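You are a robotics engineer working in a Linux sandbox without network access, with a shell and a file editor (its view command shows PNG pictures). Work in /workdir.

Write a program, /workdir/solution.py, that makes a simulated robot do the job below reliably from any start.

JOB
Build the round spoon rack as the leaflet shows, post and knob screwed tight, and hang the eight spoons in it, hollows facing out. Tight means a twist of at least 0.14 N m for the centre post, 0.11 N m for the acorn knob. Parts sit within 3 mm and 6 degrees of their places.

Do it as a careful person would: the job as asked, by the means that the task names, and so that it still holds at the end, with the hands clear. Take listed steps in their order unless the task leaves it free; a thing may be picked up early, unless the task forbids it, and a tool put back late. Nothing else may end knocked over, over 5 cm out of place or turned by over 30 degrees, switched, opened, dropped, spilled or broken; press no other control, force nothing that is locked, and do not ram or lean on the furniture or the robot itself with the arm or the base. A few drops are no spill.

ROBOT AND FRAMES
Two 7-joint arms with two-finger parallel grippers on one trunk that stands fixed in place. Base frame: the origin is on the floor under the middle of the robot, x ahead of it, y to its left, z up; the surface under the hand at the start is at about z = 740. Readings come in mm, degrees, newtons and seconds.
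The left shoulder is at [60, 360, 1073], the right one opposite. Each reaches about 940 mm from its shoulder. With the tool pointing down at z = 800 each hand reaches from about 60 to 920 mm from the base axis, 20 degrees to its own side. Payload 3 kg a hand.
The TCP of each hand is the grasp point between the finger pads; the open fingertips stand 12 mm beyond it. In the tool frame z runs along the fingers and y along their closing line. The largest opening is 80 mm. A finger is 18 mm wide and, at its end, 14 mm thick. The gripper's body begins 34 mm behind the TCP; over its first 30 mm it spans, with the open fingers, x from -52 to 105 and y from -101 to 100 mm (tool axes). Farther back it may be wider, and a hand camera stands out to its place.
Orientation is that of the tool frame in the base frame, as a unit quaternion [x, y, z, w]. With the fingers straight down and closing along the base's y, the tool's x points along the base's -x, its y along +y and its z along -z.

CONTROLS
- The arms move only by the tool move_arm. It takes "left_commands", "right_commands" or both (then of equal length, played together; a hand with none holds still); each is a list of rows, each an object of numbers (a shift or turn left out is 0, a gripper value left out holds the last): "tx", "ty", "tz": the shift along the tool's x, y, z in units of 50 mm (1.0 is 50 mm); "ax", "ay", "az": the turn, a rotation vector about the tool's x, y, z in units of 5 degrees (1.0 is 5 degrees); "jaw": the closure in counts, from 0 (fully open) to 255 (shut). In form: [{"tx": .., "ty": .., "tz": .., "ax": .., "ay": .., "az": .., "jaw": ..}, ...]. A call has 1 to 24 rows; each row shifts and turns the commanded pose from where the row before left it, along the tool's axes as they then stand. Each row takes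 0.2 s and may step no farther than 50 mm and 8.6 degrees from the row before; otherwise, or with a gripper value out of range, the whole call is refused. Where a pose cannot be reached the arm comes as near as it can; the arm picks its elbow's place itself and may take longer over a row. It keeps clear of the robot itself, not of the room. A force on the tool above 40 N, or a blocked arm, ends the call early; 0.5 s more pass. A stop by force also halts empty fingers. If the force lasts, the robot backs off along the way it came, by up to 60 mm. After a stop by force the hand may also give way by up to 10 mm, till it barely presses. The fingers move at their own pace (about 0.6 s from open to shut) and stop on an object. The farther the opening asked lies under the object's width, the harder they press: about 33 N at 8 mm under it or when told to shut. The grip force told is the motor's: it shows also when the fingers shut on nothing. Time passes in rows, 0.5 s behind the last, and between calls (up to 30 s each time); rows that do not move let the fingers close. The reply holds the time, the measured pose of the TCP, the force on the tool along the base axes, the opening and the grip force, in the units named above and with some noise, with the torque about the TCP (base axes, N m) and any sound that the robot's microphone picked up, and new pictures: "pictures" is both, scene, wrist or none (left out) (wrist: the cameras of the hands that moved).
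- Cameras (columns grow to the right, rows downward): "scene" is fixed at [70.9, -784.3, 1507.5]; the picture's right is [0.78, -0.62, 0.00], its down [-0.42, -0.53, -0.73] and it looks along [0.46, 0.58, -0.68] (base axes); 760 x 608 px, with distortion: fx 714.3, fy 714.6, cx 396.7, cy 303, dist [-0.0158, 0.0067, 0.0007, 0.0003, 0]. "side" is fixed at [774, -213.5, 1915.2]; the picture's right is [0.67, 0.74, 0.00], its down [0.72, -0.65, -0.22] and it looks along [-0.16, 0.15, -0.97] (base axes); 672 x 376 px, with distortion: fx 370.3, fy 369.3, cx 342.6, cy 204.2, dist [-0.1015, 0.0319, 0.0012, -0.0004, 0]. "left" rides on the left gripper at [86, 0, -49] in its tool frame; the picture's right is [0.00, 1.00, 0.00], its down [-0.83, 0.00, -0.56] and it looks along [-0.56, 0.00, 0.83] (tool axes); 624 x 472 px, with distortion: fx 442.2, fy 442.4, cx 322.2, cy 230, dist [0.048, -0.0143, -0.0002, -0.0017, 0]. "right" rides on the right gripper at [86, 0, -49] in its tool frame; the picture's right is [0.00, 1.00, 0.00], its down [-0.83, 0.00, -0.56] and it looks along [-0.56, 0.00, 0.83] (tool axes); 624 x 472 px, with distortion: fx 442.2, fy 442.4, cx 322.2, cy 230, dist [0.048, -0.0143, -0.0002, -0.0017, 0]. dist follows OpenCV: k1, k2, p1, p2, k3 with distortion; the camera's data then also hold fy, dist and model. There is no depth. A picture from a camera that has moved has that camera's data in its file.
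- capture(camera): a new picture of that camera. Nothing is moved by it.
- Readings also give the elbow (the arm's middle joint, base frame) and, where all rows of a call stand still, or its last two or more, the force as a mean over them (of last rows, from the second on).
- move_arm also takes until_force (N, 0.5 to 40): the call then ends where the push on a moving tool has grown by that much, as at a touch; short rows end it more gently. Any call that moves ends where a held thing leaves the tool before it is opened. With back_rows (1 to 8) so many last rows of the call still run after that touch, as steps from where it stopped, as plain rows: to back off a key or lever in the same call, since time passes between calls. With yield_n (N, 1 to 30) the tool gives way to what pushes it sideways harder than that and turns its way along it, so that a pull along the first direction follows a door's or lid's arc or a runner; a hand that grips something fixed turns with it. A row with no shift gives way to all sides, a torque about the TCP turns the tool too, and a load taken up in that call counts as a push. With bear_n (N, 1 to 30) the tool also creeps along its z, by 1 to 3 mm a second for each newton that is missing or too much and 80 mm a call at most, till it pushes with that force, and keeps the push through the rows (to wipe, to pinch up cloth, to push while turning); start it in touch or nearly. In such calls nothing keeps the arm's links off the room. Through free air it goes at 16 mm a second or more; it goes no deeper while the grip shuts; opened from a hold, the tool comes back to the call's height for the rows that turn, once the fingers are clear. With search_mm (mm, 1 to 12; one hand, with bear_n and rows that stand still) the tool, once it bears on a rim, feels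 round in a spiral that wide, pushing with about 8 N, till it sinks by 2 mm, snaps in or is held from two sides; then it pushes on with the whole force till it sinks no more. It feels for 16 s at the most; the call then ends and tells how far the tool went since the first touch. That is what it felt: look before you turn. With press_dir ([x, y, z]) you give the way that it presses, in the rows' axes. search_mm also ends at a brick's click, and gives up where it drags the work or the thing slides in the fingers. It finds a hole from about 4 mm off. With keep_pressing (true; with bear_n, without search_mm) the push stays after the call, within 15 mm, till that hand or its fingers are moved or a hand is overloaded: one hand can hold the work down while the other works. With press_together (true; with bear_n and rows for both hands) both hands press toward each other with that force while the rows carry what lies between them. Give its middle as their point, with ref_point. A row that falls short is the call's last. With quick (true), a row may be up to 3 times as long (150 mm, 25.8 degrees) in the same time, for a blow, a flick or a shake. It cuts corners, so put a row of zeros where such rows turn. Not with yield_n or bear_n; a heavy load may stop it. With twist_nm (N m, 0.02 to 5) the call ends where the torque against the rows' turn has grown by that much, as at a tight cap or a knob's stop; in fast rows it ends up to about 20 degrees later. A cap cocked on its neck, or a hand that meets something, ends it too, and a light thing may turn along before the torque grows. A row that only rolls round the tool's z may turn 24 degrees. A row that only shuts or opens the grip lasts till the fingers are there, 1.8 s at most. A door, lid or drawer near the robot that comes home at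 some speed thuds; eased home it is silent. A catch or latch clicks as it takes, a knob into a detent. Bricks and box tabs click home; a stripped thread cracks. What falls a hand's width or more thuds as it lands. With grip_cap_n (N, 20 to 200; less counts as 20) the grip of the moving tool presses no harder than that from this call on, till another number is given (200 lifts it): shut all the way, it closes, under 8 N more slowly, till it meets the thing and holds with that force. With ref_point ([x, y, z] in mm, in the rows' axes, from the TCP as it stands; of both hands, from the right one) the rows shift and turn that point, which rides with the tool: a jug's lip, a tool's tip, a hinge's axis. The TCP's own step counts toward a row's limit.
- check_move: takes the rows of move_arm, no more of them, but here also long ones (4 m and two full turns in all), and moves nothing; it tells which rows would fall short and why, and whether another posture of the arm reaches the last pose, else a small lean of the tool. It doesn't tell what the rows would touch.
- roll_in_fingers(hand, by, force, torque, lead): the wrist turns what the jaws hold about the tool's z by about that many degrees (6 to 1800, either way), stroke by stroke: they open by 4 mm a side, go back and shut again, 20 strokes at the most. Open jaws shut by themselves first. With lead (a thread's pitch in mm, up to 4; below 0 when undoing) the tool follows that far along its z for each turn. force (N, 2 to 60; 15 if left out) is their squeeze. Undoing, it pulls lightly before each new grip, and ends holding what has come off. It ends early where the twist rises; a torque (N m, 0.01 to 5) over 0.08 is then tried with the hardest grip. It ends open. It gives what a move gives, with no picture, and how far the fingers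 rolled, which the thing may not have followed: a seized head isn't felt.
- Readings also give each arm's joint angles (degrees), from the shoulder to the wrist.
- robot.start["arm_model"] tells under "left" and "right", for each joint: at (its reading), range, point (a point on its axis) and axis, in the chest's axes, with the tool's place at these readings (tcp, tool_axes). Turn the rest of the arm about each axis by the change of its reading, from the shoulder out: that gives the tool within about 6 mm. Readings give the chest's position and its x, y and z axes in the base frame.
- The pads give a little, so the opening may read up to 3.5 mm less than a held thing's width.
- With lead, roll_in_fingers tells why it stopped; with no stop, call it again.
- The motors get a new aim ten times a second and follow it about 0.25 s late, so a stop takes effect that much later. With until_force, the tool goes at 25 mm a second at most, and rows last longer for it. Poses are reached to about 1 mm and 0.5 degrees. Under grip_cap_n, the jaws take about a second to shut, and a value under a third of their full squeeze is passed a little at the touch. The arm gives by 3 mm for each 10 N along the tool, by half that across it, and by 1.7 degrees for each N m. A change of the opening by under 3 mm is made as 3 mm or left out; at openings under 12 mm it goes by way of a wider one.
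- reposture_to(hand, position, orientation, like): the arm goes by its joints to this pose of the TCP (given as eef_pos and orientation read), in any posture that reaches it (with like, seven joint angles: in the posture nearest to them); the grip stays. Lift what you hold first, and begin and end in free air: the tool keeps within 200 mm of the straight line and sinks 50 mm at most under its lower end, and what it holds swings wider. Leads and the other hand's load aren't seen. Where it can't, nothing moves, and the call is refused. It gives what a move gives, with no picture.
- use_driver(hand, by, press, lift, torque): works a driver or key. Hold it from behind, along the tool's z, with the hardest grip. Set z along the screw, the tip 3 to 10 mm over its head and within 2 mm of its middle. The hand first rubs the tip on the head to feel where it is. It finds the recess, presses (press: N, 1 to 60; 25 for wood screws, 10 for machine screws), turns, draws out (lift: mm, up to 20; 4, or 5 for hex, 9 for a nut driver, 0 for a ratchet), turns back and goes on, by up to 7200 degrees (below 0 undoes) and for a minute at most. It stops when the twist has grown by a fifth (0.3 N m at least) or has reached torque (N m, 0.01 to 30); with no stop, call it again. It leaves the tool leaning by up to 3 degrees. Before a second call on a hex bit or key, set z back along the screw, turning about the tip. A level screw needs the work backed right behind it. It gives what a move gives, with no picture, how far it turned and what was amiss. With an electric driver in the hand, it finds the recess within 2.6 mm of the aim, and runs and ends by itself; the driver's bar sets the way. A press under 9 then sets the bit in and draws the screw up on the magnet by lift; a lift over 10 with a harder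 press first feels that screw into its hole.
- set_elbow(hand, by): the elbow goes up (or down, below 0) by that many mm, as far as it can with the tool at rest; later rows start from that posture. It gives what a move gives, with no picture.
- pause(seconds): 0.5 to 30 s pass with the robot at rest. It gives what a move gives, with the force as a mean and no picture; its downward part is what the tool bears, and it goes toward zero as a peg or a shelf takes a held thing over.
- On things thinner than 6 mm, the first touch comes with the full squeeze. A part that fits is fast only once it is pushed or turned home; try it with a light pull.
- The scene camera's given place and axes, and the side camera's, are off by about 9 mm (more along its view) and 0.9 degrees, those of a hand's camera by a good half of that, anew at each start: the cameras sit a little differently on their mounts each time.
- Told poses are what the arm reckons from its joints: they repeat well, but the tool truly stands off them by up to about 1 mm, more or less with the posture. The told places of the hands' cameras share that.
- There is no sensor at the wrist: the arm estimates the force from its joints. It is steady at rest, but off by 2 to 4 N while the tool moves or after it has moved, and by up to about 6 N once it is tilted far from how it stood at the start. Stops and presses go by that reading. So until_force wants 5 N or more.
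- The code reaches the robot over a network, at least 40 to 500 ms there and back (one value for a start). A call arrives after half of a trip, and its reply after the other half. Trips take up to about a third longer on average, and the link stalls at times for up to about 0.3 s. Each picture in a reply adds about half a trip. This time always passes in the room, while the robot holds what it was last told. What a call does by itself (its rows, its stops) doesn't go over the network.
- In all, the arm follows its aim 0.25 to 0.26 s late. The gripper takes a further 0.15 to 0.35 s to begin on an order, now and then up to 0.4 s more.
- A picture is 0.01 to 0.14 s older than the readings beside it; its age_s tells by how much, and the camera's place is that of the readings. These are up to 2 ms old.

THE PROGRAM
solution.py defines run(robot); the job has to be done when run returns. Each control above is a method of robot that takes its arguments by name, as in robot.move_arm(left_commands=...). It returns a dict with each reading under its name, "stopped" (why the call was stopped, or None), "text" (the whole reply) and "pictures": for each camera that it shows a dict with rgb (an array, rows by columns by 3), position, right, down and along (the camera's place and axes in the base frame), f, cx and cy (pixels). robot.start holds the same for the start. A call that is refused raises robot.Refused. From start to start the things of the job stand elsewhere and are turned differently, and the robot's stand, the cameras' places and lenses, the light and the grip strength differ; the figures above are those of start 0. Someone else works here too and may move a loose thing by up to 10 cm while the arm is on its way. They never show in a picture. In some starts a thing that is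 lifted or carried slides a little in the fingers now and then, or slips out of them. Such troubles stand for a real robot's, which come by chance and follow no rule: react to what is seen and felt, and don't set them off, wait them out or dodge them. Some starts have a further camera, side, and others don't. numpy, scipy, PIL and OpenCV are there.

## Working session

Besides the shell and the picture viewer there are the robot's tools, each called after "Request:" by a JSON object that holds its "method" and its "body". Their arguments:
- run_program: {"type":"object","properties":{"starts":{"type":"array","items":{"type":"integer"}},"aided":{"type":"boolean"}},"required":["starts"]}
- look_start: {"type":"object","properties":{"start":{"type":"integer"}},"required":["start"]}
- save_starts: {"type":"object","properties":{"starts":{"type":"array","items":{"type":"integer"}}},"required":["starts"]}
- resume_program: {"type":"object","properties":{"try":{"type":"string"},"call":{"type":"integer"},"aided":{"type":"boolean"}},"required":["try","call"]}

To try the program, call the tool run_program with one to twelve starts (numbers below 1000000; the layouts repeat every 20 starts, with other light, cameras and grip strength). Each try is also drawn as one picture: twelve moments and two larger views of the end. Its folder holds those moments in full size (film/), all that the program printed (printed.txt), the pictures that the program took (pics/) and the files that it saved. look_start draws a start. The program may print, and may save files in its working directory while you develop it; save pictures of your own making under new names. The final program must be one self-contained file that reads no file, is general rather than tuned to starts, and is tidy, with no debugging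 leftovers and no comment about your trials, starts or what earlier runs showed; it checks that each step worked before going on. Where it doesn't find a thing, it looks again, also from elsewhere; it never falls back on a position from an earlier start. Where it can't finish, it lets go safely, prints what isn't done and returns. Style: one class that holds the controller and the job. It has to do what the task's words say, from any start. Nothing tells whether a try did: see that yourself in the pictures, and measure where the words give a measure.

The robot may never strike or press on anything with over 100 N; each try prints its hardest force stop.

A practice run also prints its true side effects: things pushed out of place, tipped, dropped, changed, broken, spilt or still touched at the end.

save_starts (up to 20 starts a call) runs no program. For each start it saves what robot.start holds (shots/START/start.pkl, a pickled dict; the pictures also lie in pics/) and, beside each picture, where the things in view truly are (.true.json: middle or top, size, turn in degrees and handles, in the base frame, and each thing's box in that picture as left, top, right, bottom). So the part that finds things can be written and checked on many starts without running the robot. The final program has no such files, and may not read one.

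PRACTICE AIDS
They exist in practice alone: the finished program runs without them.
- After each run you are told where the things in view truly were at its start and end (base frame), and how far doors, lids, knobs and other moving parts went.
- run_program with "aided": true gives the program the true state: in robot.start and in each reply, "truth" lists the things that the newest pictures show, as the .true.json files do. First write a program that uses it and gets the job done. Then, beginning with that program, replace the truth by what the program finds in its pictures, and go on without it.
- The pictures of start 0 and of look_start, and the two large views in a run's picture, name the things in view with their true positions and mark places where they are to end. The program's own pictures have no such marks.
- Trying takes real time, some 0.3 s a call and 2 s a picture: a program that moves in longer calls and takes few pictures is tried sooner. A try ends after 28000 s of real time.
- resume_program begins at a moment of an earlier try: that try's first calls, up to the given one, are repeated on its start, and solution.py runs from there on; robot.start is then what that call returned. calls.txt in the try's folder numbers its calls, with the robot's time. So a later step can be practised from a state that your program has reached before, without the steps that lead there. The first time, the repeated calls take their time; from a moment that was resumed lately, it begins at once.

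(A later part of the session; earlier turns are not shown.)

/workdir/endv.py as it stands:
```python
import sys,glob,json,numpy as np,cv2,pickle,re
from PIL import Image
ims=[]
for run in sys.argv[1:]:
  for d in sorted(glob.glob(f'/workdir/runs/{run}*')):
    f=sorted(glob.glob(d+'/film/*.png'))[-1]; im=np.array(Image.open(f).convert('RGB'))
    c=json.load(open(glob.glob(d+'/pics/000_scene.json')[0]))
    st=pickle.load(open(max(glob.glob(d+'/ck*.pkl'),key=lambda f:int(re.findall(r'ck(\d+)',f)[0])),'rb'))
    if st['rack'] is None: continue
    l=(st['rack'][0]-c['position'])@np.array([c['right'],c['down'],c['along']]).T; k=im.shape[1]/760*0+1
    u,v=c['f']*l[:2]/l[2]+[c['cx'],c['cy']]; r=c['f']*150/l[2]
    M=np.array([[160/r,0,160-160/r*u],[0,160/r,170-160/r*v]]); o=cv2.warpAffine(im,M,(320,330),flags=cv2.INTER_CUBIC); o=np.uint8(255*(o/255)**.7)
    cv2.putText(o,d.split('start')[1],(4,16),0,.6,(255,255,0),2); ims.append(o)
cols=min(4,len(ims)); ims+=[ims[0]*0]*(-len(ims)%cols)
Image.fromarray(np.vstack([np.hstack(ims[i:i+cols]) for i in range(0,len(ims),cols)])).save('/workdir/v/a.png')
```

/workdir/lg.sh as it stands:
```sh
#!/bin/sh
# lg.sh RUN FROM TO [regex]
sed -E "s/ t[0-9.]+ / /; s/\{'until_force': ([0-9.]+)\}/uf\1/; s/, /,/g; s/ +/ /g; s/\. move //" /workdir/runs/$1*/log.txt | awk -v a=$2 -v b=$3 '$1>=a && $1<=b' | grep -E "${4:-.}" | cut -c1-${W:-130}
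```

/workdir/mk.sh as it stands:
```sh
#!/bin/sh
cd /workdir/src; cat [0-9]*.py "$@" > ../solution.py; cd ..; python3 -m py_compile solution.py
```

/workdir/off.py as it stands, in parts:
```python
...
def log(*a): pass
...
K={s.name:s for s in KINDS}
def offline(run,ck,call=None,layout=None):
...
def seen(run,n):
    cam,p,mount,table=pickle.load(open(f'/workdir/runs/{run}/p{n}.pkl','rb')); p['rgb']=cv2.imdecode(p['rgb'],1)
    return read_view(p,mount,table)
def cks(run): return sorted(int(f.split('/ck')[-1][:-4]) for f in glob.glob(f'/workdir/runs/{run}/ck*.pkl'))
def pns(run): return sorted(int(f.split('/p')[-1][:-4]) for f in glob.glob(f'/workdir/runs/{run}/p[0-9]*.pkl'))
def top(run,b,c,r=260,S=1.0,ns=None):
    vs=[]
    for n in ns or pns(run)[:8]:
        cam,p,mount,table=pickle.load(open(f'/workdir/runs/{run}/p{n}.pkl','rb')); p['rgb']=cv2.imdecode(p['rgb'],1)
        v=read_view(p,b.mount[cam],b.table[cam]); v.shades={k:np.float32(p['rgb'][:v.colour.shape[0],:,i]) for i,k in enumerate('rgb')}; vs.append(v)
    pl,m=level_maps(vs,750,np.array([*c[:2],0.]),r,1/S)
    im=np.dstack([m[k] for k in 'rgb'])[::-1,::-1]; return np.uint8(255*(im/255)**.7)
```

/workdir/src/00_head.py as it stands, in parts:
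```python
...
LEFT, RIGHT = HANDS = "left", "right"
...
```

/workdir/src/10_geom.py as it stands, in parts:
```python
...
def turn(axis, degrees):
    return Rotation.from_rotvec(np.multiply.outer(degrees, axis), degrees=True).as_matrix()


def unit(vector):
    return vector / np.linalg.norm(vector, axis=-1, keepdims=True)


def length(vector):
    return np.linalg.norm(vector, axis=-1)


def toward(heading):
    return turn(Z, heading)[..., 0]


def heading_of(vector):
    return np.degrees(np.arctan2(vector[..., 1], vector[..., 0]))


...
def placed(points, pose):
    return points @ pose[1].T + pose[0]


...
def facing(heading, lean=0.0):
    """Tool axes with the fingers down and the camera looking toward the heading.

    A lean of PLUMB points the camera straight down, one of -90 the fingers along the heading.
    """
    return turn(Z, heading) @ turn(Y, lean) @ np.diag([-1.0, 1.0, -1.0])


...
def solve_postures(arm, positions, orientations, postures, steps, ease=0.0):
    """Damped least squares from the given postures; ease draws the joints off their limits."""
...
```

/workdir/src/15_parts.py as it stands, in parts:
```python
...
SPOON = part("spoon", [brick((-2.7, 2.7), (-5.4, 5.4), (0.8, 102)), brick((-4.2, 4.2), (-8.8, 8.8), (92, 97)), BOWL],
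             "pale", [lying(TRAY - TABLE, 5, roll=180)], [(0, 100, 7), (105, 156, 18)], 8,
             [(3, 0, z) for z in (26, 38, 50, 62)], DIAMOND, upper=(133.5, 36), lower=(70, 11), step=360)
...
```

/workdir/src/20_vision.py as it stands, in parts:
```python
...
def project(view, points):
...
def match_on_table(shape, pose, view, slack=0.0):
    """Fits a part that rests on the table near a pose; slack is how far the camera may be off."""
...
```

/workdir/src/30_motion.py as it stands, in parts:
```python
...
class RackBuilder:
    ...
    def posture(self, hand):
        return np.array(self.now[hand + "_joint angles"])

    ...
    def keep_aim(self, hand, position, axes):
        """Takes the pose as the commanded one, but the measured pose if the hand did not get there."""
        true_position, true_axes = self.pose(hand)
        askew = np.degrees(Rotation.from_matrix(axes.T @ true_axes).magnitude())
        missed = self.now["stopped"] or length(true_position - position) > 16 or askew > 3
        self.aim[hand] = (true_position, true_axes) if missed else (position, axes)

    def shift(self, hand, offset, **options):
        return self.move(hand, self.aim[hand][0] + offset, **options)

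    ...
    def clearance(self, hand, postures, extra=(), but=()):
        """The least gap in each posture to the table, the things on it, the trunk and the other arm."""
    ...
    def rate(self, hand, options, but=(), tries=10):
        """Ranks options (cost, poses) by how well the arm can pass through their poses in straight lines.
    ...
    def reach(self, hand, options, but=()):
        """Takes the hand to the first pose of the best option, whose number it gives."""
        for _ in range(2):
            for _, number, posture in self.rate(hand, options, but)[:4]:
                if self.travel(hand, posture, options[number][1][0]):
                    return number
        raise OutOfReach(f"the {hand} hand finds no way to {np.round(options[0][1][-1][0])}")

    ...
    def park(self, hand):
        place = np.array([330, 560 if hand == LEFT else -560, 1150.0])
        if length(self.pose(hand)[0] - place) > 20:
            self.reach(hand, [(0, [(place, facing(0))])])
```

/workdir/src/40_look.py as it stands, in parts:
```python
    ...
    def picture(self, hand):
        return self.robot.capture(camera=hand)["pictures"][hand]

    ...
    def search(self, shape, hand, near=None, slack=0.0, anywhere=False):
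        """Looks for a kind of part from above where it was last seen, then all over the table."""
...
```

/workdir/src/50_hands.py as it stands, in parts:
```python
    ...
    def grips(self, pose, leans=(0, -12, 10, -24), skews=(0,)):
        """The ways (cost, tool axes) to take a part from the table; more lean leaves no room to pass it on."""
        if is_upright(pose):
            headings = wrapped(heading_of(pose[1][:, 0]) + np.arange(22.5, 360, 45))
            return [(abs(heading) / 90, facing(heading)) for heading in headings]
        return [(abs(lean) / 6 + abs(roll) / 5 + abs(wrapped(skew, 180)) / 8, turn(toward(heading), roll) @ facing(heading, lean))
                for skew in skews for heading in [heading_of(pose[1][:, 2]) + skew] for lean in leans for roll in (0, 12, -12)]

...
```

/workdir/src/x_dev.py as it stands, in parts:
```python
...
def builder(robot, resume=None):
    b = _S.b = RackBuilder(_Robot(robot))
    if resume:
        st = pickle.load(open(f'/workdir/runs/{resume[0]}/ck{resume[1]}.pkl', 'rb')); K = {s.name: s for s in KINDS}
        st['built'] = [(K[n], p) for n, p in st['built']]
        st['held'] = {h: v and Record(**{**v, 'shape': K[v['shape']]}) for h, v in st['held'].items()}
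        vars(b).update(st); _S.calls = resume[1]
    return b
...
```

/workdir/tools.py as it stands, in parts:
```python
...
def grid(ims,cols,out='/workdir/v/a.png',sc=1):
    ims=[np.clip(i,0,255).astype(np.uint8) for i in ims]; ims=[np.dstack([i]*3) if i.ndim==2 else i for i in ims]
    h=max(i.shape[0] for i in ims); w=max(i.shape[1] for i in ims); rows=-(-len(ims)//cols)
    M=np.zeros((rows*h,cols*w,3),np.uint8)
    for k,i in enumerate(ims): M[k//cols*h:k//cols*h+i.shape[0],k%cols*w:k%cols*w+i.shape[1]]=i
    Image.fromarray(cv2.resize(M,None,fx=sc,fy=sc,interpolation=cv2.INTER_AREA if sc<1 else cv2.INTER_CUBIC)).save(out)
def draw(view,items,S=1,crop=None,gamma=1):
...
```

View /workdir/v/a.png

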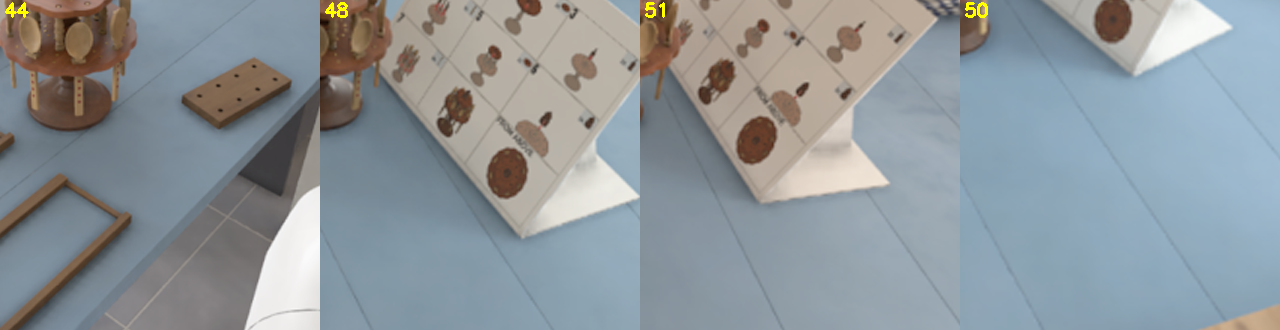

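```bash
cd /workdir && sed -i "s/k=im.shape\[1\]\/760\*0+1/k=im.shape[1]\/Image.open(d+'\/pics\/000_scene.png').size[0]/; s/u,v=c\['f'\]\*l\[:2\]\/l\[2\]+\[c\['cx'\],c\['cy'\]\]; r=c\['f'\]\*150\/l\[2\]/u,v=k*(c['f']*l[:2]\/l[2]+[c['cx'],c['cy']]); r=k*c['f']*150\/l[2]/" endv.py; W=170 ./lg.sh 036_start49 222 240 | head -30;  W=170 ./lg.sh 036_start52 250 262 | head -20; cat > t.py <<'E'
exec(open('tools.py').read()); exec(open('off.py').read())
for run in ['036_start41','036_start42','036_start46']:
    b=offline(run,cks(run)[-3]); print(run,'rack',b.rack[0],{k:[np.round(p[0]) for p in v] for k,v in b.loose.items() if k in('knob','crown','block')}, b.posture(RIGHT))
    for pose in b.loose['spindle']:
        p=placed(66*Z,pose)
        opts=[(c,[(p+h*Z,a) for h in (65,32,0)]) for c,a in b.grips(pose)]
        r=b.rate(RIGHT,opts); print(np.round(p),[(round(c,1),n) for c,n,q in r][:4], np.round(r[0][2]) if r else '')
print(b.arm[RIGHT].low,b.arm[RIGHT].high)
E
python3 t.py
```

```text
 222 twist 14.01 77.89
 222 > press 0
 223 r [568.5,-207.4,934.0] F[2.7,1.7,-0.3] Tz0.31 w25.2 q[14,8,3,131,-1,41,-58] 
 224 r [567.4,-207.2,934.1] F[0.0,1.5,-0.2] Tz0.25 w25.2 q[15,8,2,130,-1,41,-43] 
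 225 twist 15.45 93.34
 226 r [567.4,-207.2,934.0] F[0.2,0.9,-0.8] Tz0.19 w42.4 q[15,8,2,130,-1,41,-43] 
 227 r [567.8,-206.8,994.4] F[-0.2,1.8,-0.9] Tz-0.01 w42.4 q[15,2,2,128,0,50,-43] 
 227 > find_rack
 228 . repo r [610.8,-206.9,1026.2] F[-0.8,2.6,1.0] Tz0.23 w42.4 q[11,29,2,83,6,102,13] 
 229 < find_rack = view229
 229 < attempt = True
 229 wall 544 cpu 45 {'reposture_to': 125,'capture': 38,'move_arm': 263}
 229 > attempt mount_spindle
 229 > mount_spindle
 229 > fetch spindle
 229 > empty_hands but=spindle
 229 > grasp right spindle ([352.4,-328.4,746.0],<x0.0 z[0.0,0.0,57.3]>) ((0.25,<x-157.5 z[0.0,0.0,-57.3]>),(0.75,<x-112.5 z[0.0,0.0,-57.3]>),(1.25,<x-67.5 z[0.0,0.0,-57.
 230 r [610.9,-206.8,1026.2] F[-0.9,2.5,0.9] Tz0.2 w24.4 q[11,29,2,83,6,102,13] 
 231 . repo r [486.9,-486.5,1130.0] F[0.5,-0.3,1.2] Tz0.08 w24.4 q[37,-19,-38,126,-36,86,-90] 
 232 . repo r [430.4,-500.5,1008.4] F[1.5,1.2,0.0] Tz-0.15 w24.4 q[51,-42,-60,147,-56,76,-142] 
 232 REFUSED reposture_to it found no way there; nothing moved
 233 . repo r [401.2,-437.2,932.6] F[0.8,0.3,0.8] Tz0.05 w24.4 q[58,-52,-70,158,-66,71,-168] 
 233 REFUSED reposture_to it found no way there; nothing moved
 234 . repo r [380.1,-387.8,900.2] F[0.6,0.8,-0.4] Tz0.12 w24.4 q[63,-57,-76,163,-71,68,-180] 
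 234 REFUSED reposture_to it found no way there; nothing moved
 234 REFUSED reposture_to it found no way there; nothing moved
 234 REFUSED reposture_to it found no way there; nothing moved
 235 . repo r [374.5,-372.8,893.7] F[1.9,1.6,-0.3] Tz-0.08 w24.4 q[63,-53,-76,165,-69,62,-162] 
 235 REFUSED reposture_to it found no way there; nothing moved
 235 REFUSED reposture_to it found no way there; nothing moved
 250 twist 14.62 114.59
 251 r [622.9,46.7,934.3] F[-0.6,0.3,-0.8] Tz0.26 w42.5 q[37,34,-2,91,1,55,-40] 
 252 r [622.8,47.0,993.9] F[-2.3,0.4,-0.9] Tz0.12 w42.5 q[37,30,-1,88,1,62,-40] 
 252 > find_rack
 253 . repo r [644.8,8.5,1025.8] F[-1.5,-1.6,-0.9] Tz-0.18 w42.5 q[25,30,-2,85,37,73,70] 
 254 < find_rack = view254
 254 < attempt = True
 254 wall 552 cpu 46 {'reposture_to': 141,'capture': 38,'move_arm': 273}
 254 > attempt mount_spindle
 254 > mount_spindle
 254 > fetch spindle
 254 > empty_hands but=spindle
 254 > grasp right spindle ([367.5,-255.7,746.0],<x0.0 z[0.0,0.0,57.3]>) ((0.25,<x-157.5 z[0.0,0.0,-57.3]>),(0.75,<x-112.5 z[0.0,0.0,-57.3]>),(1.25,<x-67.5 z[0.0,0.0,-57.
 255 r [645.1,8.6,1026.7] F[-1.4,-1.3,-0.2] Tz-0.12 w24.5 q[25,30,-2,85,37,73,70] 
 256 . repo r [495.5,-139.4,999.1] F[0.5,1.1,0.3] Tz0.23 w24.5 q[-32,31,59,106,-2,94,38] 
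 257 . repo r [427.5,-257.1,872.1] F[-1.3,1.7,1.3] Tz0.39 w24.5 q[-62,42,77,135,-36,76,17] 
 257 REFUSED reposture_to it found no way there; nothing moved
 258 . repo r [392.5,-267.8,857.5] F[-1.2,-1.1,0.9] Tz0.15 w24.5 q[-78,48,86,149,-54,67,8] 
 258 REFUSED reposture_to it found no way there; nothing moved
 259 . repo r [378.3,-264.0,862.6] F[0.5,0.6,0.3] Tz0.25 w24.5 q[-86,52,92,156,-63,63,3] 
036_start41 rack [468.41 -23.45 865.  ] {'crown': [array([ 364., -527.,  740.])], 'block': [array([ 319., -285.,  740.])], 'knob': [array([ 644., -444.,  740.])]} [32 24 -2 92 17 95 27]
[ 345. -224.  812.] [(np.float64(14.5), np.int64(5)), (np.float64(15.2), np.int64(2)), (np.float64(15.2), np.int64(4)), (np.float64(16.5), np.int64(3))] [  92.  -61.  -83.  164.  -75.   64. -173.]
[ 297. -306.  812.] [] 
[ 301. -222.  812.] [] 
[ 299. -264.  812.] [] 
[ 341. -308.  812.] [] 
[ 295. -348.  812.] [] 
[ 343. -266.  812.] [(np.float64(17.2), np.int64(5)), (np.float64(17.3), np.int64(2)), (np.float64(18.0), np.int64(4))] [  81.  -65.  -83.  167.  -77.   67. -180.]
[ 339. -349.  812.] [] 
036_start42 rack [482.27 -96.41 865.  ] {'crown': [array([ 459., -504.,  740.])], 'block': [array([ 351., -287.,  740.])], 'knob': [array([ 560., -456.,  740.])]} [  80  -52  -73  165  -67   62 -162]
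[ 320. -228.  812.] [(np.float64(14.8), np.int64(5)), (np.float64(24.0), np.int64(4))] [  88.  -62.  -81.  169.  -76.   65. -172.]
[ 326. -270.  812.] [] 
[ 363. -222.  812.] [(np.float64(12.3), np.int64(1)), (np.float64(13.2), np.int64(0))] [ 77. -22. -63. 166. -41.  31. -15.]
[ 333. -312.  812.] [] 
[ 370. -264.  812.] [(np.float64(10.3), np.int64(4)), (np.float64(10.8), np.int64(2)), (np.float64(11.1), np.int64(1)), (np.float64(13.8), np.int64(3))] [  84.  -49.  -82.  164.  -69.   53. -139.]
[ 339. -353.  812.] [] 
[ 376. -305.  812.] [(np.float64(9.4), np.int64(5)), (np.float64(9.9), np.int64(4)), (np.float64(10.2), np.int64(3)), (np.float64(10.3), np.int64(2))] [  78.  -66.  -85.  163.  -78.   69. -187.]
[ 383. -347.  812.] [(np.float64(9.2), np.int64(5)), (np.float64(9.7), np.int64(4)), (np.float64(10.0), np.int64(2)), (np.float64(10.1), np.int64(1))] [  71.  -69.  -85.  163.  -79.   71. -194.]
036_start46 rack [ 552.6  -170.55  865.  ] {'crown': [array([ 471., -562.,  740.])], 'block': [array([ 392., -250.,  740.])], 'knob': [array([380., -12., 740.])]} [ 15  -5   8 139   1  46  20]
[ 415. -188.  812.] [] 
[ 414. -230.  812.] [] 
[-164.  -99. -164.    6. -164.  -33. -209.] [164.  99. 164. 174. 164. 179. 119.]
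```

```bash
cd /workdir && cat > t.py <<'E'
exec(open('tools.py').read()); exec(open('off.py').read())
run='036_start41'; b=offline(run,cks(run)[-3]); arm=b.arm[RIGHT]
print(np.c_[arm.point,arm.axis],arm.tcp,arm.at)
rng=np.random.default_rng(0)
for p in ([297,-306,812],[297,-306,877],[352,-328,877],[414,-230,877]):
  for lean in (0,10,20):
    n=1500; q=rng.uniform(arm.low,arm.high,(n,7)); q[:,3]=rng.uniform(100,170,n)
    hd=heading_of(np.array(p)-[60,-360,0])
    A=np.array([turn(toward(hd+90),lean)@facing(h) for h in rng.uniform(-180,180,n)])
    q,miss=solve_postures(arm,np.tile(p,(n,1)).astype(float),A,q,60)
    ok=(miss<1)&(np.minimum(q-arm.low,arm.high-q).min(1)>4); q=q[ok]
    g=b.clearance(RIGHT,q,but=('spindle','block')); q=q[g>0]
    print(p,lean,len(q))
    for lo,hi in ((-164,-120),(-120,-50),(-50,50),(50,120),(120,164)):
        s=q[(q[:,4]>lo)&(q[:,4]<hi)&(q[:,0]*0==0)]
        if len(s): print('    ',len(s),np.round(s[s[:,3].argmin()]).astype(int))
E
python3 t.py; grep -h REFUSED runs/036*/log.txt | sed 's/^ *[0-9]* *//' | sort | uniq -c
```

```text
[[  60.04 -360.18 1073.1     0.      0.      1.  ]
 [  60.04 -360.18 1073.1    -0.1     0.99    0.  ]
 [ 111.04 -354.86 1384.9     0.16    0.02    0.99]
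 [ 191.34 -341.62 1371.6    -0.16    0.99    0.01]
 [ 543.31 -282.18 1207.6     0.79    0.14   -0.6 ]
 [ 543.31 -282.18 1207.6    -0.17    0.99    0.  ]
 [ 630.01 -267.25 1100.6    -0.      0.     -1.  ]] [ 630.01 -267.25 1000.6 ] [  5.89   9.34   3.46 117.48  -0.69  53.2    9.78]
[297, -306, 812] 0 72
     28 [  34   13  -27  153 -159  -16  -43]
     5 [  69   22  -71  161 -117  -24 -163]
     13 [ 138  -21 -110  161  119  -23 -104]
     26 [ -9  13  29 153 158 -17  52]
[297, -306, 812] 10 89
     2 [  42   21  -35  147 -155  -28  113]
     83 [  77  -79 -100  169  -89   84 -182]
     4 [-13  21  31 146 159 -27  20]
[297, -306, 812] 20 189
     111 [  82  -94 -101  162  -85  103   34]
     78 [ 90 -30 -94 167 -50  47 -63]
[297, -306, 877] 0 6
     2 [ 100   11  -95  154 -157  -29   87]
     4 [-75  10  95 154 159 -28 111]
[297, -306, 877] 10 21
     21 [-105   95   93  170  -80  102  -34]
[297, -306, 877] 20 223
     94 [  83  -95  -87  163  -72  107 -154]
     129 [ 74 -48 -75 166 -50  68 -39]
[352, -328, 877] 0 83
     83 [  71  -95  -88  167  -89   95 -104]
[352, -328, 877] 10 274
     87 [-102   95   93  161  -81  102 -135]
     187 [ 68 -38 -74 165 -50  53 -14]
[352, -328, 877] 20 328
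     72 [-95  95  93 154 -73 107  68]
     256 [ 80 -47 -83 158 -49  68  72]
[414, -230, 877] 0 304
     114 [100 -94 -88 153 -90  95 -90]
     190 [ -85   27   96  157  -49   37 -142]
[414, -230, 877] 10 357
     79 [ 106  -92  -87  146  -81  100 -136]
     278 [-76  39  90 150 -50  55  74]
[414, -230, 877] 20 367
     75 [ 112  -95  -87  139  -75  108 -194]
     292 [112 -49 -94 142 -49  71  34]
    308 REFUSED reposture_to it found no way there; nothing moved
```

```bash
cd /workdir && cat > src/x4.py <<'E'
def run(robot):
    b = builder(robot); arm = b.arm[RIGHT]; out = open('probe.txt', 'w', buffering=1)
    b.park(LEFT)
    home = np.array([480, -330, 1000.])
    for x, y, lean, swivel in [(420,-330,0,0),(390,-330,0,0),(370,-330,0,0),(350,-330,0,0),(350,-330,10,0),(330,-330,15,0),(300,-330,20,0),(300,-330,30,0),
                               (370,-330,0,40),(370,-330,0,-40),(350,-330,0,70),(350,-330,0,-70),(330,-330,15,40),(330,-330,15,-40),(370,-230,0,0),(340,-230,0,0),(370,-450,0,0),(340,-500,0,0)]:
        b.reach(RIGHT, [(0, [(home, facing(0))])])
        p, a = np.array([x, y, 880.]), facing(0, lean)
        seed = np.array([[-swivel * 0.7, 10 + abs(swivel) / 3, swivel, 150, -swivel * 0.6, 25, 0]])
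        q, miss = solve_postures(arm, p[None], a[None], seed, 40)
        try:
            b.now = b.robot.reposture_to(hand=RIGHT, position=p.tolist(), orientation=Rotation.from_matrix(a).as_quat().tolist(), like=q[0].tolist())
            res = 'ok ' + str(np.round(b.posture(RIGHT))) + str(b.now['stopped']); b.keep_aim(RIGHT, p, a)
            b.shift(RIGHT, -35 * Z, step=15); res += ' down ' + str(b.pose(RIGHT)[0]) + str(np.round(b.posture(RIGHT)))
            b.shift(RIGHT, 110 * Z, step=25); res += ' up ' + str(b.pose(RIGHT)[0]) + str(np.round(b.posture(RIGHT)))
        except robot.Refused as e:
            here = b.pose(RIGHT); d = (p - here[0]) @ here[1] / 50; r = Rotation.from_matrix(here[1].T @ a).as_rotvec(degrees=True) / 5
            res = 'REFUSED ' + robot.check_move(right_commands=[dict(zip(("tx", "ty", "tz", "ax", "ay", "az"), np.r_[d, r].tolist()))])['text'][:400]
        print(x, y, lean, swivel, np.round(q[0]), miss, res, file=out)
E
./mk.sh x_dev.py x4.py
```

```text
(no output)
```

Request:
{"method": "run_program", "body": {"starts": [51]}}

```text
start 51: the program crashed; ended at 97 s after 49 calls; force stops 0; side effects: none; picture: runs/037_start51/film.png
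truly, at the start (base frame, mm): spoon rack foot middle [676.0, -11.0, 819.0], turned 88.0 degrees; large spoon wheel middle [655.0, -270.0, 753.0], turned -80.0 degrees; small crown wheel middle [605.0, -562.0, 751.0], turned 82.0 degrees; boxwood spindle middle [430.0, -198.0, 784.0], turned -94.0 degrees; boxwood spindle middle [427.0, -240.0, 784.0], turned -94.0 degrees; boxwood spindle middle [424.0, -282.0, 784.0], turned -94.0 degrees; boxwood spindle middle [421.0, -323.0, 784.0], turned -94.0 degrees; boxwood spindle middle [473.0, -201.0, 784.0], turned -94.0 degrees; boxwood spindle middle [471.0, -243.0, 784.0], turned -94.0 degrees; boxwood spindle middle [468.0, -285.0, 784.0], turned -94.0 degrees; boxwood spindle middle [465.0, -326.0, 784.0], turned -94.0 degrees; boxwood spoon middle [480.0, 324.0, 756.0], turned -89.0 degrees; boxwood spoon middle [481.0, 266.0, 756.0], turned -89.0 degrees; boxwood spoon middle [482.0, 208.0, 756.0], turned -89.0 degrees; boxwood spoon middle [483.0, 150.0, 756.0], turned -89.0 degrees; boxwood spoon middle [658.0, 341.0, 756.0], turned -88.0 degrees
truly, at the end (base frame, mm): spoon rack foot middle [676.0, -11.0, 819.0], turned 88.0 degrees; large spoon wheel middle [655.0, -270.0, 753.0], turned -80.0 degrees; small crown wheel middle [605.0, -562.0, 751.0], turned 82.0 degrees; boxwood spindle middle [430.0, -198.0, 784.0], turned -94.0 degrees; boxwood spindle middle [427.0, -240.0, 784.0], turned -94.0 degrees; boxwood spindle middle [424.0, -282.0, 784.0], turned -94.0 degrees; boxwood spindle middle [421.0, -323.0, 784.0], turned -94.0 degrees; boxwood spindle middle [473.0, -201.0, 784.0], turned -94.0 degrees; boxwood spindle middle [471.0, -243.0, 784.0], turned -94.0 degrees; boxwood spindle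 middle [468.0, -285.0, 784.0], turned -94.0 degrees; boxwood spindle middle [465.0, -326.0, 784.0], turned -94.0 degrees; boxwood spoon middle [480.0, 324.0, 756.0], turned -89.0 degrees; boxwood spoon middle [481.0, 266.0, 756.0], turned -89.0 degrees; boxwood spoon middle [482.0, 208.0, 756.0], turned -89.0 degrees; boxwood spoon middle [483.0, 150.0, 756.0], turned -89.0 degrees; boxwood spoon middle [658.0, 341.0, 756.0], turned -88.0 degrees
Traceback (most recent call last):
  File "solution.py", line 1678, in run
    b.reach(RIGHT, [(0, [(home, facing(0))])])
    ~~~~~~~^^^^^^^^^^^^^^^^^^^^^^^^^^^^^^^^^^^
  File "solution.py", line 787, in reach
    raise OutOfReach(f"the {hand} hand finds no way to {np.round(options[0][1][-1][0])}")
<run_path>.OutOfReach: the right hand finds no way to [ 480. -330. 1000.]
```

```bash
cd /workdir && cat runs/037*/probe.txt | sed -E 's/ +/ /g; s/\. / /g; s/\.\]/]/g'
```

```text
420 -330 0 0 [ 3 -9 2 163 1 26 4] [0] ok [ 3 -9 2 163 0 26 4]None down [ 419.8 -329.9 844.9][ 3 -1 2 163 -0 18 5] up [ 419.7 -329.9 955.5][ 3 -22 2 161 1 41 4]
390 -330 0 0 [ 3 -14 2 169 1 25 4] [0] ok [ 4 -14 2 168 1 25 4]None down [ 389.8 -330.1 845 ][ 3 -5 2 168 0 17 5] up [ 389.8 -330 955.7][ 4 -28 2 166 1 42 4]
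370 -330 0 0 [ 4 -17 2 172 2 25 5] [0] ok [ 4 -17 2 172 1 25 4]None down [ 370.3 -330.3 845.2][ 4 -8 2 172 1 16 5] up [ 369.6 -330.2 955.5][ 4 -33 2 169 1 44 4]
350 -330 0 0 [ 4 -21 3 174 2 26 5] [18] ok [-26 -25 43 174 36 30 -18]None down [ 350.5 -329.9 845.2][-32 -14 49 174 35 19 -17] up [ 349.6 -329.7 955.5][-25 -44 38 171 33 52 -18]
350 -330 10 0 [ 4 -17 2 169 2 38 4] [0] ok [ 4 -17 2 169 2 38 4]None down [ 349.2 -329.8 845 ][ 4 -9 2 169 3 30 4] up [ 349.4 -329.9 955.4][ 4 -31 2 166 2 55 4]
330 -330 15 0 [ 4 -18 2 169 3 44 3] [0] ok [ 4 -18 2 169 3 44 3]None down [ 330 -330.2 844.8][ 4 -10 2 169 3 35 3] up [ 330 -330.4 955 ][ 4 -31 2 166 3 61 4]
300 -330 20 0 [ 4 -20 2 171 4 49 3] [0] ok [ 4 -21 2 171 4 49 3]None down [ 299.4 -330.3 845.1][ 4 -12 2 171 4 41 3] up [ 299.4 -329.7 955 ][ 4 -34 2 167 3 67 4]
300 -330 30 0 [ 3 -13 2 164 4 59 3] [0] ok [ 4 -13 2 164 4 59 2]None down [ 299.6 -329.8 844.6][ 4 -6 2 164 4 51 2] up [ 299.3 -330.1 955.5][ 4 -26 2 161 3 74 3]
370 -330 0 40 [-31 -22 46 170 34 29 -17] [0] ok [-29 -22 44 171 32 29 -16]None down [ 370.1 -329.6 844.9][-35 -11 48 171 27 18 -12] up [ 369.1 -330.1 955.5][-26 -39 37 168 30 49 -16]
370 -330 0 -40 [ 39 -21 -42 171 -30 29 26] [0] ok [ 38 -21 -42 171 -30 28 26]None down [ 369.9 -330 844.8][ 43 -10 -45 171 -25 18 23] up [ 369.9 -330.5 955.6][ 35 -38 -35 168 -29 48 26]
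350 -330 0 70 [-131 31 122 172 -48 36 38] [0] ok [-129 33 119 172 -51 37 39]None down [ 350.3 -330.4 844.8][-122 20 113 172 -49 24 38] up [ 349.5 -330.7 955.3][-134 50 132 170 -42 57 36]
350 -330 0 -70 [ 141 33 -120 172 51 37 -28] [0] ok [ 138 35 -117 172 54 39 -30]None down [ 350.4 -330.3 845.1][ 130 22 -108 171 55 26 -31] up [ 349.1 -329.6 955.4][ 142 54 -128 169 47 61 -28]
```

```bash
cd /workdir && tail -8 runs/037*/log.txt | cut -c1-170; for s in 41 42 43 44 45 46 47 48 49 50 51 52; do echo -n "$s:$(grep -c REFUSED runs/036_start$s/log.txt) "; done; echo; n=$(grep '! hand_over' runs/036_start43/log.txt | head -1 | awk '{print $1}'); W=190 ./lg.sh 036_start43 $((n-22)) $((n+3)) | grep -v '^ *[0-9]* > \(grasp\|close_on\)' | head -60
```

```text
  42 . repo r [480.1, -329.9, 1000.6] F[-1.7, -1.8, -2.7] Tz-0.11 w80.0 q[22, -17, -18, 148, -7, 49, 10] t73.6   
  43 . repo r [350.1, -330.3, 879.9] F[1.8, -0.4, 0.0] Tz0.05 w80.0 q[-129, 33, 119, 172, -51, 37, 39] t79.0   
  44 . move r [350.3, -330.4, 844.8] F[-0.1, 0.4, -0.4] Tz-0.07 w80.0 q[-122, 20, 113, 172, -49, 24, 38] t80.6   
  45 . move r [349.5, -330.7, 955.3] F[-1.5, 0.0, -1.9] Tz-0.16 w80.0 q[-134, 50, 132, 170, -42, 57, 36] t82.5   
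  46 . repo r [480.5, -329.7, 999.8] F[1.1, -2.2, -2.5] Tz-0.12 w80.0 q[-98, 56, 109, 143, -55, 73, 45] t84.5   
  47 . repo r [350.4, -330.3, 880.2] F[0.7, -0.5, -3.6] Tz-0.08 w80.0 q[138, 35, -117, 172, 54, 39, -30] t93.2   
  48 . move r [350.4, -330.3, 845.1] F[0.8, 0.7, -2.6] Tz-0.07 w80.0 q[130, 22, -108, 171, 55, 26, -31] t94.7   
  49 . move r [349.1, -329.6, 955.4] F[0.5, -1.5, -1.2] Tz-0.14 w80.0 q[142, 54, -128, 169, 47, 61, -28] t96.5   
41:0 42:14 43:0 44:1 45:0 46:20 47:0 48:0 49:135 50:11 51:0 52:127 
 978 . repo r [329.6,-560.1,1150.3] F[1.4,-1.6,1.2] Tz0.07 w45.4 q[-21,-42,-13,144,-8,77,-28] 
 979 l [330.0,559.9,1150.2] F[-1.9,-0.6,-0.1] Tz-0.07 w22.4 q[-21,-42,-12,144,-8,77,-28] 
 980 . repo l [473.9,448.4,1016.8] F[-0.3,-1.6,-0.3] Tz0.16 w22.4 q[-10,-18,-1,146,-6,51,-2] 
 981 . repo l [492.6,263.7,855.9] F[-0.1,-0.5,1.2] Tz0.24 w22.4 q[1,7,11,148,-3,25,24] 
 983 l [499.4,264.8,816.8] F[0.4,-1.5,-0.8] Tz0.25 w22.4 q[4,14,7,146,-5,20,43] 
 983 > home_in left [0.0,0.0,0.0] [499.2,264.9,762.0] <x-152.6 z[0.0,0.0,-57.3]> (14,6,0)
 984 l [499.1,265.1,776.4] F[-0.1,-1.6,0.0] Tz0.1 w22.4 q[6,21,5,145,-7,14,45] uf14 
 985 l [499.1,265.1,768.6] F[0.9,-1.7,0.6] Tz0.13 w22.4 q[6,23,5,145,-7,13,45] uf14 
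 986 l [499.6,265.0,762.5] F[0.7,-1.7,1.0] Tz0.06 w22.4 q[6,24,4,144,-8,12,45] uf14 
 986 < home_in = [499.0,264.3,762.0]
 987 l [499.6,265.0,762.4] F[0.9,-1.6,0.9] Tz0.04 w10.4 q[6,24,4,144,-8,12,45] 
 988 l [499.0,264.5,792.5] F[-0.1,-1.1,-1.5] Tz-0.16 w10.4 q[5,18,6,146,-6,16,44] 
 989 l [498.7,264.4,827.1] F[0.9,-0.8,-0.5] Tz-0.17 w10.4 q[4,12,7,147,-4,21,42] 
 989 > hand_over
 990 r [330.2,-560.4,1150.4] F[0.4,-1.3,0.2] Tz0.04 w56.4 q[-20,-42,-13,144,-8,77,-28] 
 990 > present
 991 . repo l [397.8,279.4,862.4] F[1.4,-1.5,1.0] Tz-0.34 w10.4 q[-4,12,6,140,23,71,-50] 
 992 . repo l [400.3,99.6,915.0] F[-0.6,-0.5,0.0] Tz-0.19 w10.4 q[1,31,9,127,62,102,-140] 
 992 < present = -130
 993 > see_load left view993
 993 < see_load = {pose=([402.6,95.3,839.0],<x51.7 z[-5.0,0.3,57.1]>) marks=0 outline=0.26 worth=0.22}
 994 . repo r [509.8,-292.3,1128.2] F[-0.2,-1.5,0.5] Tz0.03 w56.4 q[5,-18,5,130,-6,68,-102] 
 995 . repo r [397.6,97.9,1050.6] F[0.2,-0.6,0.7] Tz-0.04 w56.4 q[31,5,23,116,-2,59,-177] 
 996 r [398.5,97.5,1020.3] F[0.5,-0.1,2.0] Tz0.01 w56.4 q[31,7,23,118,-3,55,-176] 
 996 > home_in right [0.0,0.0,0.0] [398.3,97.4,978.4] <x51.9 z[0.1,0.0,-57.3]> (10,0)
 997 r [398.9,96.4,988.9] F[1.4,-4.1,4.2] Tz0.07 w57.0 q[31,9,23,120,-5,51,-175] uf14 
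 998 r [399.3,96.8,980.5] F[4.1,-4.9,7.0] Tz0.08 w57.4 q[31,10,23,121,-6,50,-174] uf14 
 998 < home_in = [396.6,98.9,978.4]
 999 r [397.5,98.7,978.4] F[0.6,-2.0,0.5] Tz-0.01 w0.0 q[31,10,23,121,-6,50,-174] 
1000 r [397.5,98.7,978.5] F[0.5,-2.2,0.6] Tz-0.01 w50.0 q[31,10,23,121,-6,50,-174] 
1000 ! close_on Trouble the right hand missed the spoon
1000 ! hand_over Trouble the right hand missed the spoon
1000 ! fetch Trouble the right hand missed the spoon
1000 ! hang_spoon Trouble the right hand missed the spoon
1000 > back_off
1000 < attempt = False
1000 wall 2265 cpu 145 {'reposture_to': 520,'capture': 106,'move_arm': 1391}
1000 > attempt hang_spoon
1000 > hang_spoon
1000 > fetch spoon
1000 > empty_hands but=spoon
1000 > hand_over
1000 ! hand_over OutOfReach the right hand finds no way to [ 330. -560. 1150.]
1000 ! fetch OutOfReach the right hand finds no way to [ 330. -560. 1150.]
1000 ! hang_spoon OutOfReach the right hand finds no way to [ 330. -560. 1150.]
1000 > back_off
1000 < attempt = False
1000 wall 2266 cpu 146 {'reposture_to': 520,'capture': 106,'move_arm': 1391}
1000 > attempt hang_spoon
1000 > hang_spoon
1000 > fetch spoon
1000 > empty_hands but=spoon
1000 > hand_over
1000 ! hand_over OutOfReach the right hand finds no way to [ 330. -560. 1150.]
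1000 ! fetch OutOfReach the right hand finds no way to [ 330. -560. 1150.]
1000 ! hang_spoon OutOfReach the right hand finds no way to [ 330. -560. 1150.]
1000 > back_off
1000 < attempt = False
1000 wall 2267 cpu 146 {'reposture_to': 520,'capture': 106,'move_arm': 1391}
1000 > attempt hang_spoon
```

```bash
cd /workdir && cat > t.py <<'E'
exec(open('tools.py').read()); exec(open('off.py').read())
run='036_start43'; b=offline(run,cks(run)[-8]); print(cks(run)[-10:])
ims=[]
for n in (982,993):
    v=seen(run,n); ims.append(np.uint8(255*(v.picture['rgb']/255)**.7))
b=offline(run,977) if 977 in cks(run) else b
for p in b.loose['spoon']: print(p[0],heading_of(p[1][:,2]),p[1][2])
v=seen(run,982); pose=min(b.loose['spoon'],key=lambda p:length(placed(70*Z,p)-[499,265,757]))
m=match_on_table(SPOON,pose,v); print(m.marks,m.outline,m.pose,heading_of(m.pose[1][:,2]))
ims[0]=draw(v,[(SPOON,m.pose)],gamma=.7)
grid(ims,2)
E
python3 t.py; grep -E '^ *97[4-8] ' runs/036_start43/log.txt | cut -c1-330 | grep grasp
```

```text
[749, 788, 825, 864, 903, 937, 976, 1000, 1008, 1010]
[628.49 280.02 757.5 ] -3.541588702585467 [1. 0. 0.]
[620.52 164.4  757.5 ] -3.503151093234037 [1. 0. 0.]
[624.87 221.98 757.5 ] -3.6269688952059287 [1. 0. 0.]
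[431.81 198.27 770.17] 8.034107906817288 [-1.   -0.01 -0.01]
[439.86 132.31 769.64] 10.54444146253591 [-1.    0.01 -0.01]
[422.97 252.75 769.41] 9.00229254347007 [-1.   -0.01 -0.01]
3 0.6770207040373757 (array([430.43, 253.5 , 766.46]), array([[ 0.1 ,  0.16,  0.98],
       [ 0.01, -0.99,  0.16],
       [ 1.  , -0.  , -0.1 ]])) 9.3779648749035
 978     > grasp left spoon ([423.0, 252.8, 769.4],<x-127.4 z[56.6, 9.0, -0.4]>) ((0.00,<x-171.0 z[0.0, 0.0, -57.3]>),(2.40,<x-171.0 z[-1.9, 11.8, -56.0]>),(2.40,<x-171.0 z[1.9, -11.8, -56.0]>),(2.00,<x-171.0 z[11.8, 1.9, -56.0]>),(4.40,<x-173.5 z[9.9, 13.4, -54.8]>),(4.40,<x-168.5 z[13.6, -9.6, -54.8]>),(1.67,<x-171.0 z[-9.8, -
```

View /workdir/v/a.png

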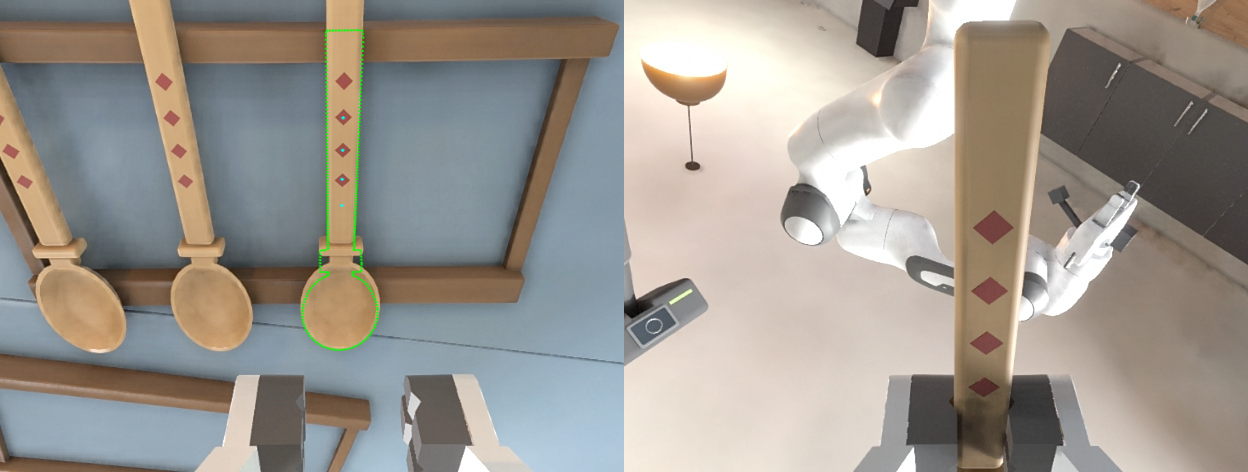

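```bash
cd /workdir && for s in 41 42 43 45 50; do n=$(grep -m1 '! grasp Trouble the [kp][no][os][bt] is not' runs/036_start$s/log.txt | awk '{print $1}'); echo == $s $n; W=150 ./lg.sh 036_start$s $((n-8)) $((n+4)) '> grasp|search|spot' ; done; cat > t.py <<'E'
exec(open('tools.py').read()); exec(open('off.py').read())
ims=[]
for s in (41,42,43,45,50):
    run=f'036_start{s}'; L=open(f'runs/{run}/log.txt').read().split('\n')
    i=next(k for k,l in enumerate(L) if re.search(r'! grasp Trouble the (knob|post) is not',l)); n=int(L[i].split()[0])
    g=next(l for l in L[i::-1] if '> grasp' in l); name=g.split()[4]; ng=int(g.split()[0])
    m=re.search(r'\((\[.*?\]),<x(\S+) z(\[.*?\])>',g); p=np.array(eval(m[1])); z=unit(np.array(eval(m[3]))); x=unit(np.cross(np.cross(z,toward(float(m[2]))+[0,0,-.1]),z)); pose=(p,np.array([x,np.cross(z,x),z]).T)
    ns=[k for k in pns(run) if ng<k<=n]
    for k in ns[:2]:
        v=seen(run,k); m=match_on_table(K[name],pose,v); print(s,name,k,m.outline,m.pose[0]-pose[0])
        im=draw(v,[(K[name],pose)],gamma=.6); c=np.clip(project(v,placed(K[name].middle,pose)),[120,120],[504,352]).astype(int); ims.append(im[c[1]-120:c[1]+120,c[0]-120:c[0]+120])
grid(ims[::2]+ims[1::2],5)
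E
python3 t.py
```

```text
== 41 69
 63 > grasp left knob ([530.8,393.9,755.4],<x150.0 z[49.1,-28.4,-8.0]>) ((0.00,<x150.0 z[0.0,0.0,-57.3]>),(2.40,<x150.0 z[6.0,10.3,-56.0]>),(2.40,<x15
 67 > search knob left [547.2,384.5,752.8]
 69 > grasp left knob ([532.4,400.0,756.0],<x149.0 z[48.6,-29.2,-8.0]>) ((0.00,<x149.0 z[0.0,0.0,-57.3]>),(2.40,<x149.0 z[6.1,10.2,-56.0]>),(2.40,<x14
== 42 50
 43 > grasp left knob ([320.3,-11.9,756.0],<x-52.5 z[-34.5,45.0,-8.0]>) ((0.00,<x-52.5 z[0.0,0.0,-57.3]>),(2.40,<x-52.5 z[-9.5,-7.2,-56.0]>),(2.40,<x-
 48 > search knob left [308.9,3.0,753.4]
 50 > grasp left knob ([323.5,-9.8,756.0],<x-53.4 z[-33.8,45.5,-8.0]>) ((0.00,<x-53.4 z[0.0,0.0,-57.3]>),(2.40,<x-53.4 z[-9.6,-7.1,-56.0]>),(2.40,<x-5
== 43 62
 56 > grasp left knob ([498.9,-30.4,756.0],<x55.4 z[-32.2,-46.7,-8.0]>) ((0.00,<x55.4 z[0.0,0.0,-57.3]>),(2.40,<x55.4 z[9.8,-6.8,-56.0]>),(2.40,<x55.4
 60 > search knob left [488.2,-45.9,753.4]
 62 > grasp left knob ([460.1,-99.1,756.0],<x77.4 z[-12.4,-55.4,-8.0]>) ((0.00,<x77.4 z[0.0,0.0,-57.3]>),(2.40,<x77.4 z[11.6,-2.6,-56.0]>),(2.40,<x77.
== 45 195
 189 > grasp right post ([596.0,-456.0,740.0],<x-180.0 z[0.0,-0.0,57.3]>) ((1.75,<x22.5 z[0.0,0.0,-57.3]>),(1.25,<x67.5 z[0.0,0.0,-57.3]>),(0.75,<x112
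 193 > search post right [596.0,-456.0,763.8]
 195 > grasp right post ([594.6,-455.7,740.0],<x0.0 z[0.0,0.0,57.3]>) ((0.25,<x-157.5 z[0.0,0.0,-57.3]>),(0.75,<x-112.5 z[0.0,0.0,-57.3]>),(1.25,<x-67
 199 > search post right [594.6,-455.7,763.8]
== 50 608
 601 > grasp right knob ([393.2,-109.5,740.0],<x0.0 z[0.0,0.0,57.3]>) ((0.25,<x-157.5 z[0.0,0.0,-57.3]>),(0.75,<x-112.5 z[0.0,0.0,-57.3]>),(1.25,<x-67
 606 > search knob right [393.2,-109.5,759.0]
 608 > grasp right knob ([392.8,-108.9,740.0],<x0.0 z[0.0,0.0,57.3]>) ((0.25,<x-157.5 z[0.0,0.0,-57.3]>),(0.75,<x-112.5 z[0.0,0.0,-57.3]>),(1.25,<x-67
41 knob 66 0.361981834938837 [-0.32 -2.56  0.  ]
41 knob 69 0.7270726317718302 [1.62 6.22 0.  ]
42 knob 47 0.636901806187132 [2.8  8.75 0.  ]
42 knob 50 0.6490064003605646 [3.08 2.02 0.  ]
43 knob 59 0.0 [0. 0. 0.]
43 knob 62 0.0 [0. 0. 0.]
45 post 192 0.4646672721655132 [-1.02 -0.67  0.  ]
45 post 195 0.9596774193548387 [-1.42  0.3   0.  ]
50 knob 605 0.48202229291790727 [-2.03  2.01  0.  ]
50 knob 608 0.9382716049382716 [-0.4   0.61  0.  ]
```

View /workdir/v/a.png

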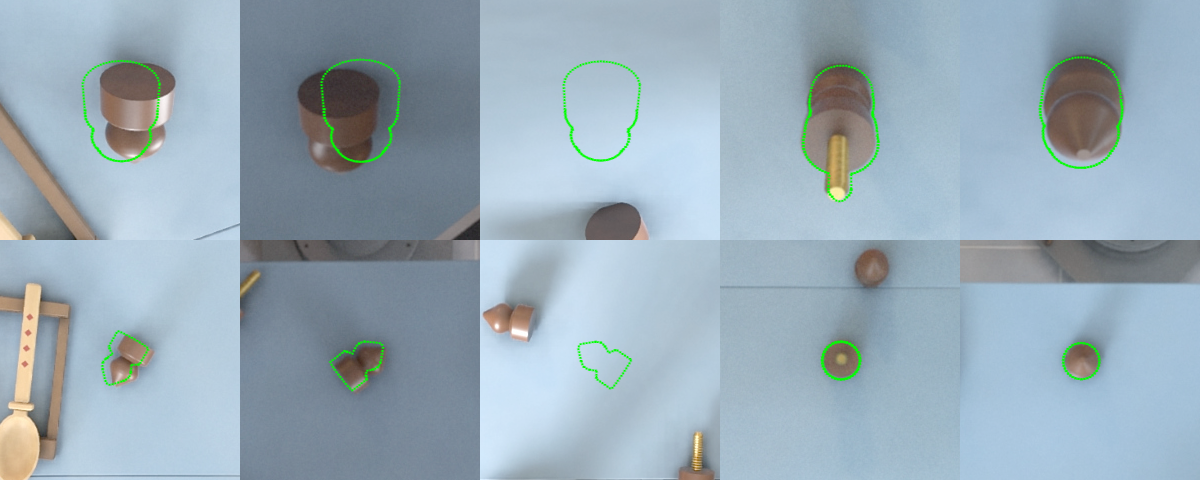

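```bash
cd /workdir && W=150 ./lg.sh 036_start43 44 57 | cut -c1-150 | head -30; cat > t.py <<'E'
exec(open('tools.py').read()); exec(open('off.py').read())
run='036_start47'; b=offline(run,cks(run)[1]); print({k:[np.round(p[0]) for p in v] for k,v in b.loose.items() if k in('post','knob','foot')})
ims=[top(run,b,[560,-60],r=(220,330),S=1.0)]
run='036_start43'
for n in [k for k in pns(run) if 44<k<57][:1]: ims.append(np.uint8(255*(seen(run,n).picture['rgb']/255)**.7))
grid(ims,2)
E
python3 t.py
```

```text
 45 . repo l [501.6,236.6,844.3] F[0.9,-0.4,0.1] Tz0.03 w80.0 q[6,21,8,124,4,62,11] 
 46 < calibrate spoon = {mount=[-5.63,-2.06,-3.96,-0.76,-0.28,0.14] met=56 share=1.00}
 46 > take_stock (view3,view5,view7,view9,view13,view15,view17,view19)
 46 < attempt = True
 46 wall 159 cpu 27 {'reposture_to': 49,'capture': 17}
 46 > attempt mount_wheel
 46 > mount_wheel
 46 > make_room
 46 > upend knob
 46 > fetch knob
 46 > empty_hands but=knob
 46 > grasp left knob ([500.8,-29.4,756.0],<x56.3 z[-31.5,-47.2,-8.0]>) ((0.00,<x56.3 z[0.0,0.0,-57.3]>),(2.40,<x56.3 z[9.9,-6.6,-56.0]>),(2.40,<x56.3
 47 l [501.6,236.7,844.4] F[0.9,-0.1,0.4] Tz0.04 w46.0 q[6,21,8,124,4,62,11] 
 48 . repo l [499.3,-31.6,843.1] F[0.4,-0.2,-0.3] Tz-0.05 w46.0 q[35,26,6,119,-5,34,-79] 
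 50 l [497.3,-32.9,813.2] F[0.9,-0.5,-0.2] Tz0.17 w46.0 q[36,30,6,118,-6,32,-79] 
 50 > home_in left [0.0,0.0,0.0] [497.2,-32.8,758.1] <x55.4 z[0.0,0.0,-57.3]> (14,6,0)
 51 l [497.0,-33.0,771.7] F[1.4,-1.3,0.5] Tz0.25 w46.0 q[36,36,6,117,-7,28,-78] uf14 
 52 l [496.9,-32.9,764.1] F[2.8,-0.1,-0.4] Tz0.31 w46.0 q[36,37,6,117,-7,27,-78] uf14 
 53 l [497.4,-32.0,758.1] F[0.2,-0.3,-0.8] Tz0.2 w46.0 q[36,38,5,117,-8,26,-78] uf14 
 53 < home_in = [497.4,-33.5,758.1]
 53 > close_on left knob ([498.9,-30.4,756.0],<x55.4 z[-32.2,-46.7,-8.0]>) 3 28 1.50
 54 l [497.4,-32.0,758.1] F[0.3,-0.2,-1.0] Tz0.2 w0.0 q[36,38,5,117,-8,26,-78] 
 55 l [497.3,-32.0,758.1] F[0.3,-0.3,-0.9] Tz0.22 w42.2 q[36,38,5,117,-8,26,-78] 
 55 ! close_on Trouble the left hand missed the knob
 55 ! grasp Trouble the left hand missed the knob
 55 ! fetch Trouble the left hand missed the knob
 55 ! upend Trouble the left hand missed the knob
 55 ! make_room Trouble the left hand missed the knob
 55 ! mount_wheel Trouble the left hand missed the knob
 55 > back_off
{'foot': [array([553.,  40., 740.])], 'post': [array([344., -22., 754.])], 'knob': []}
```

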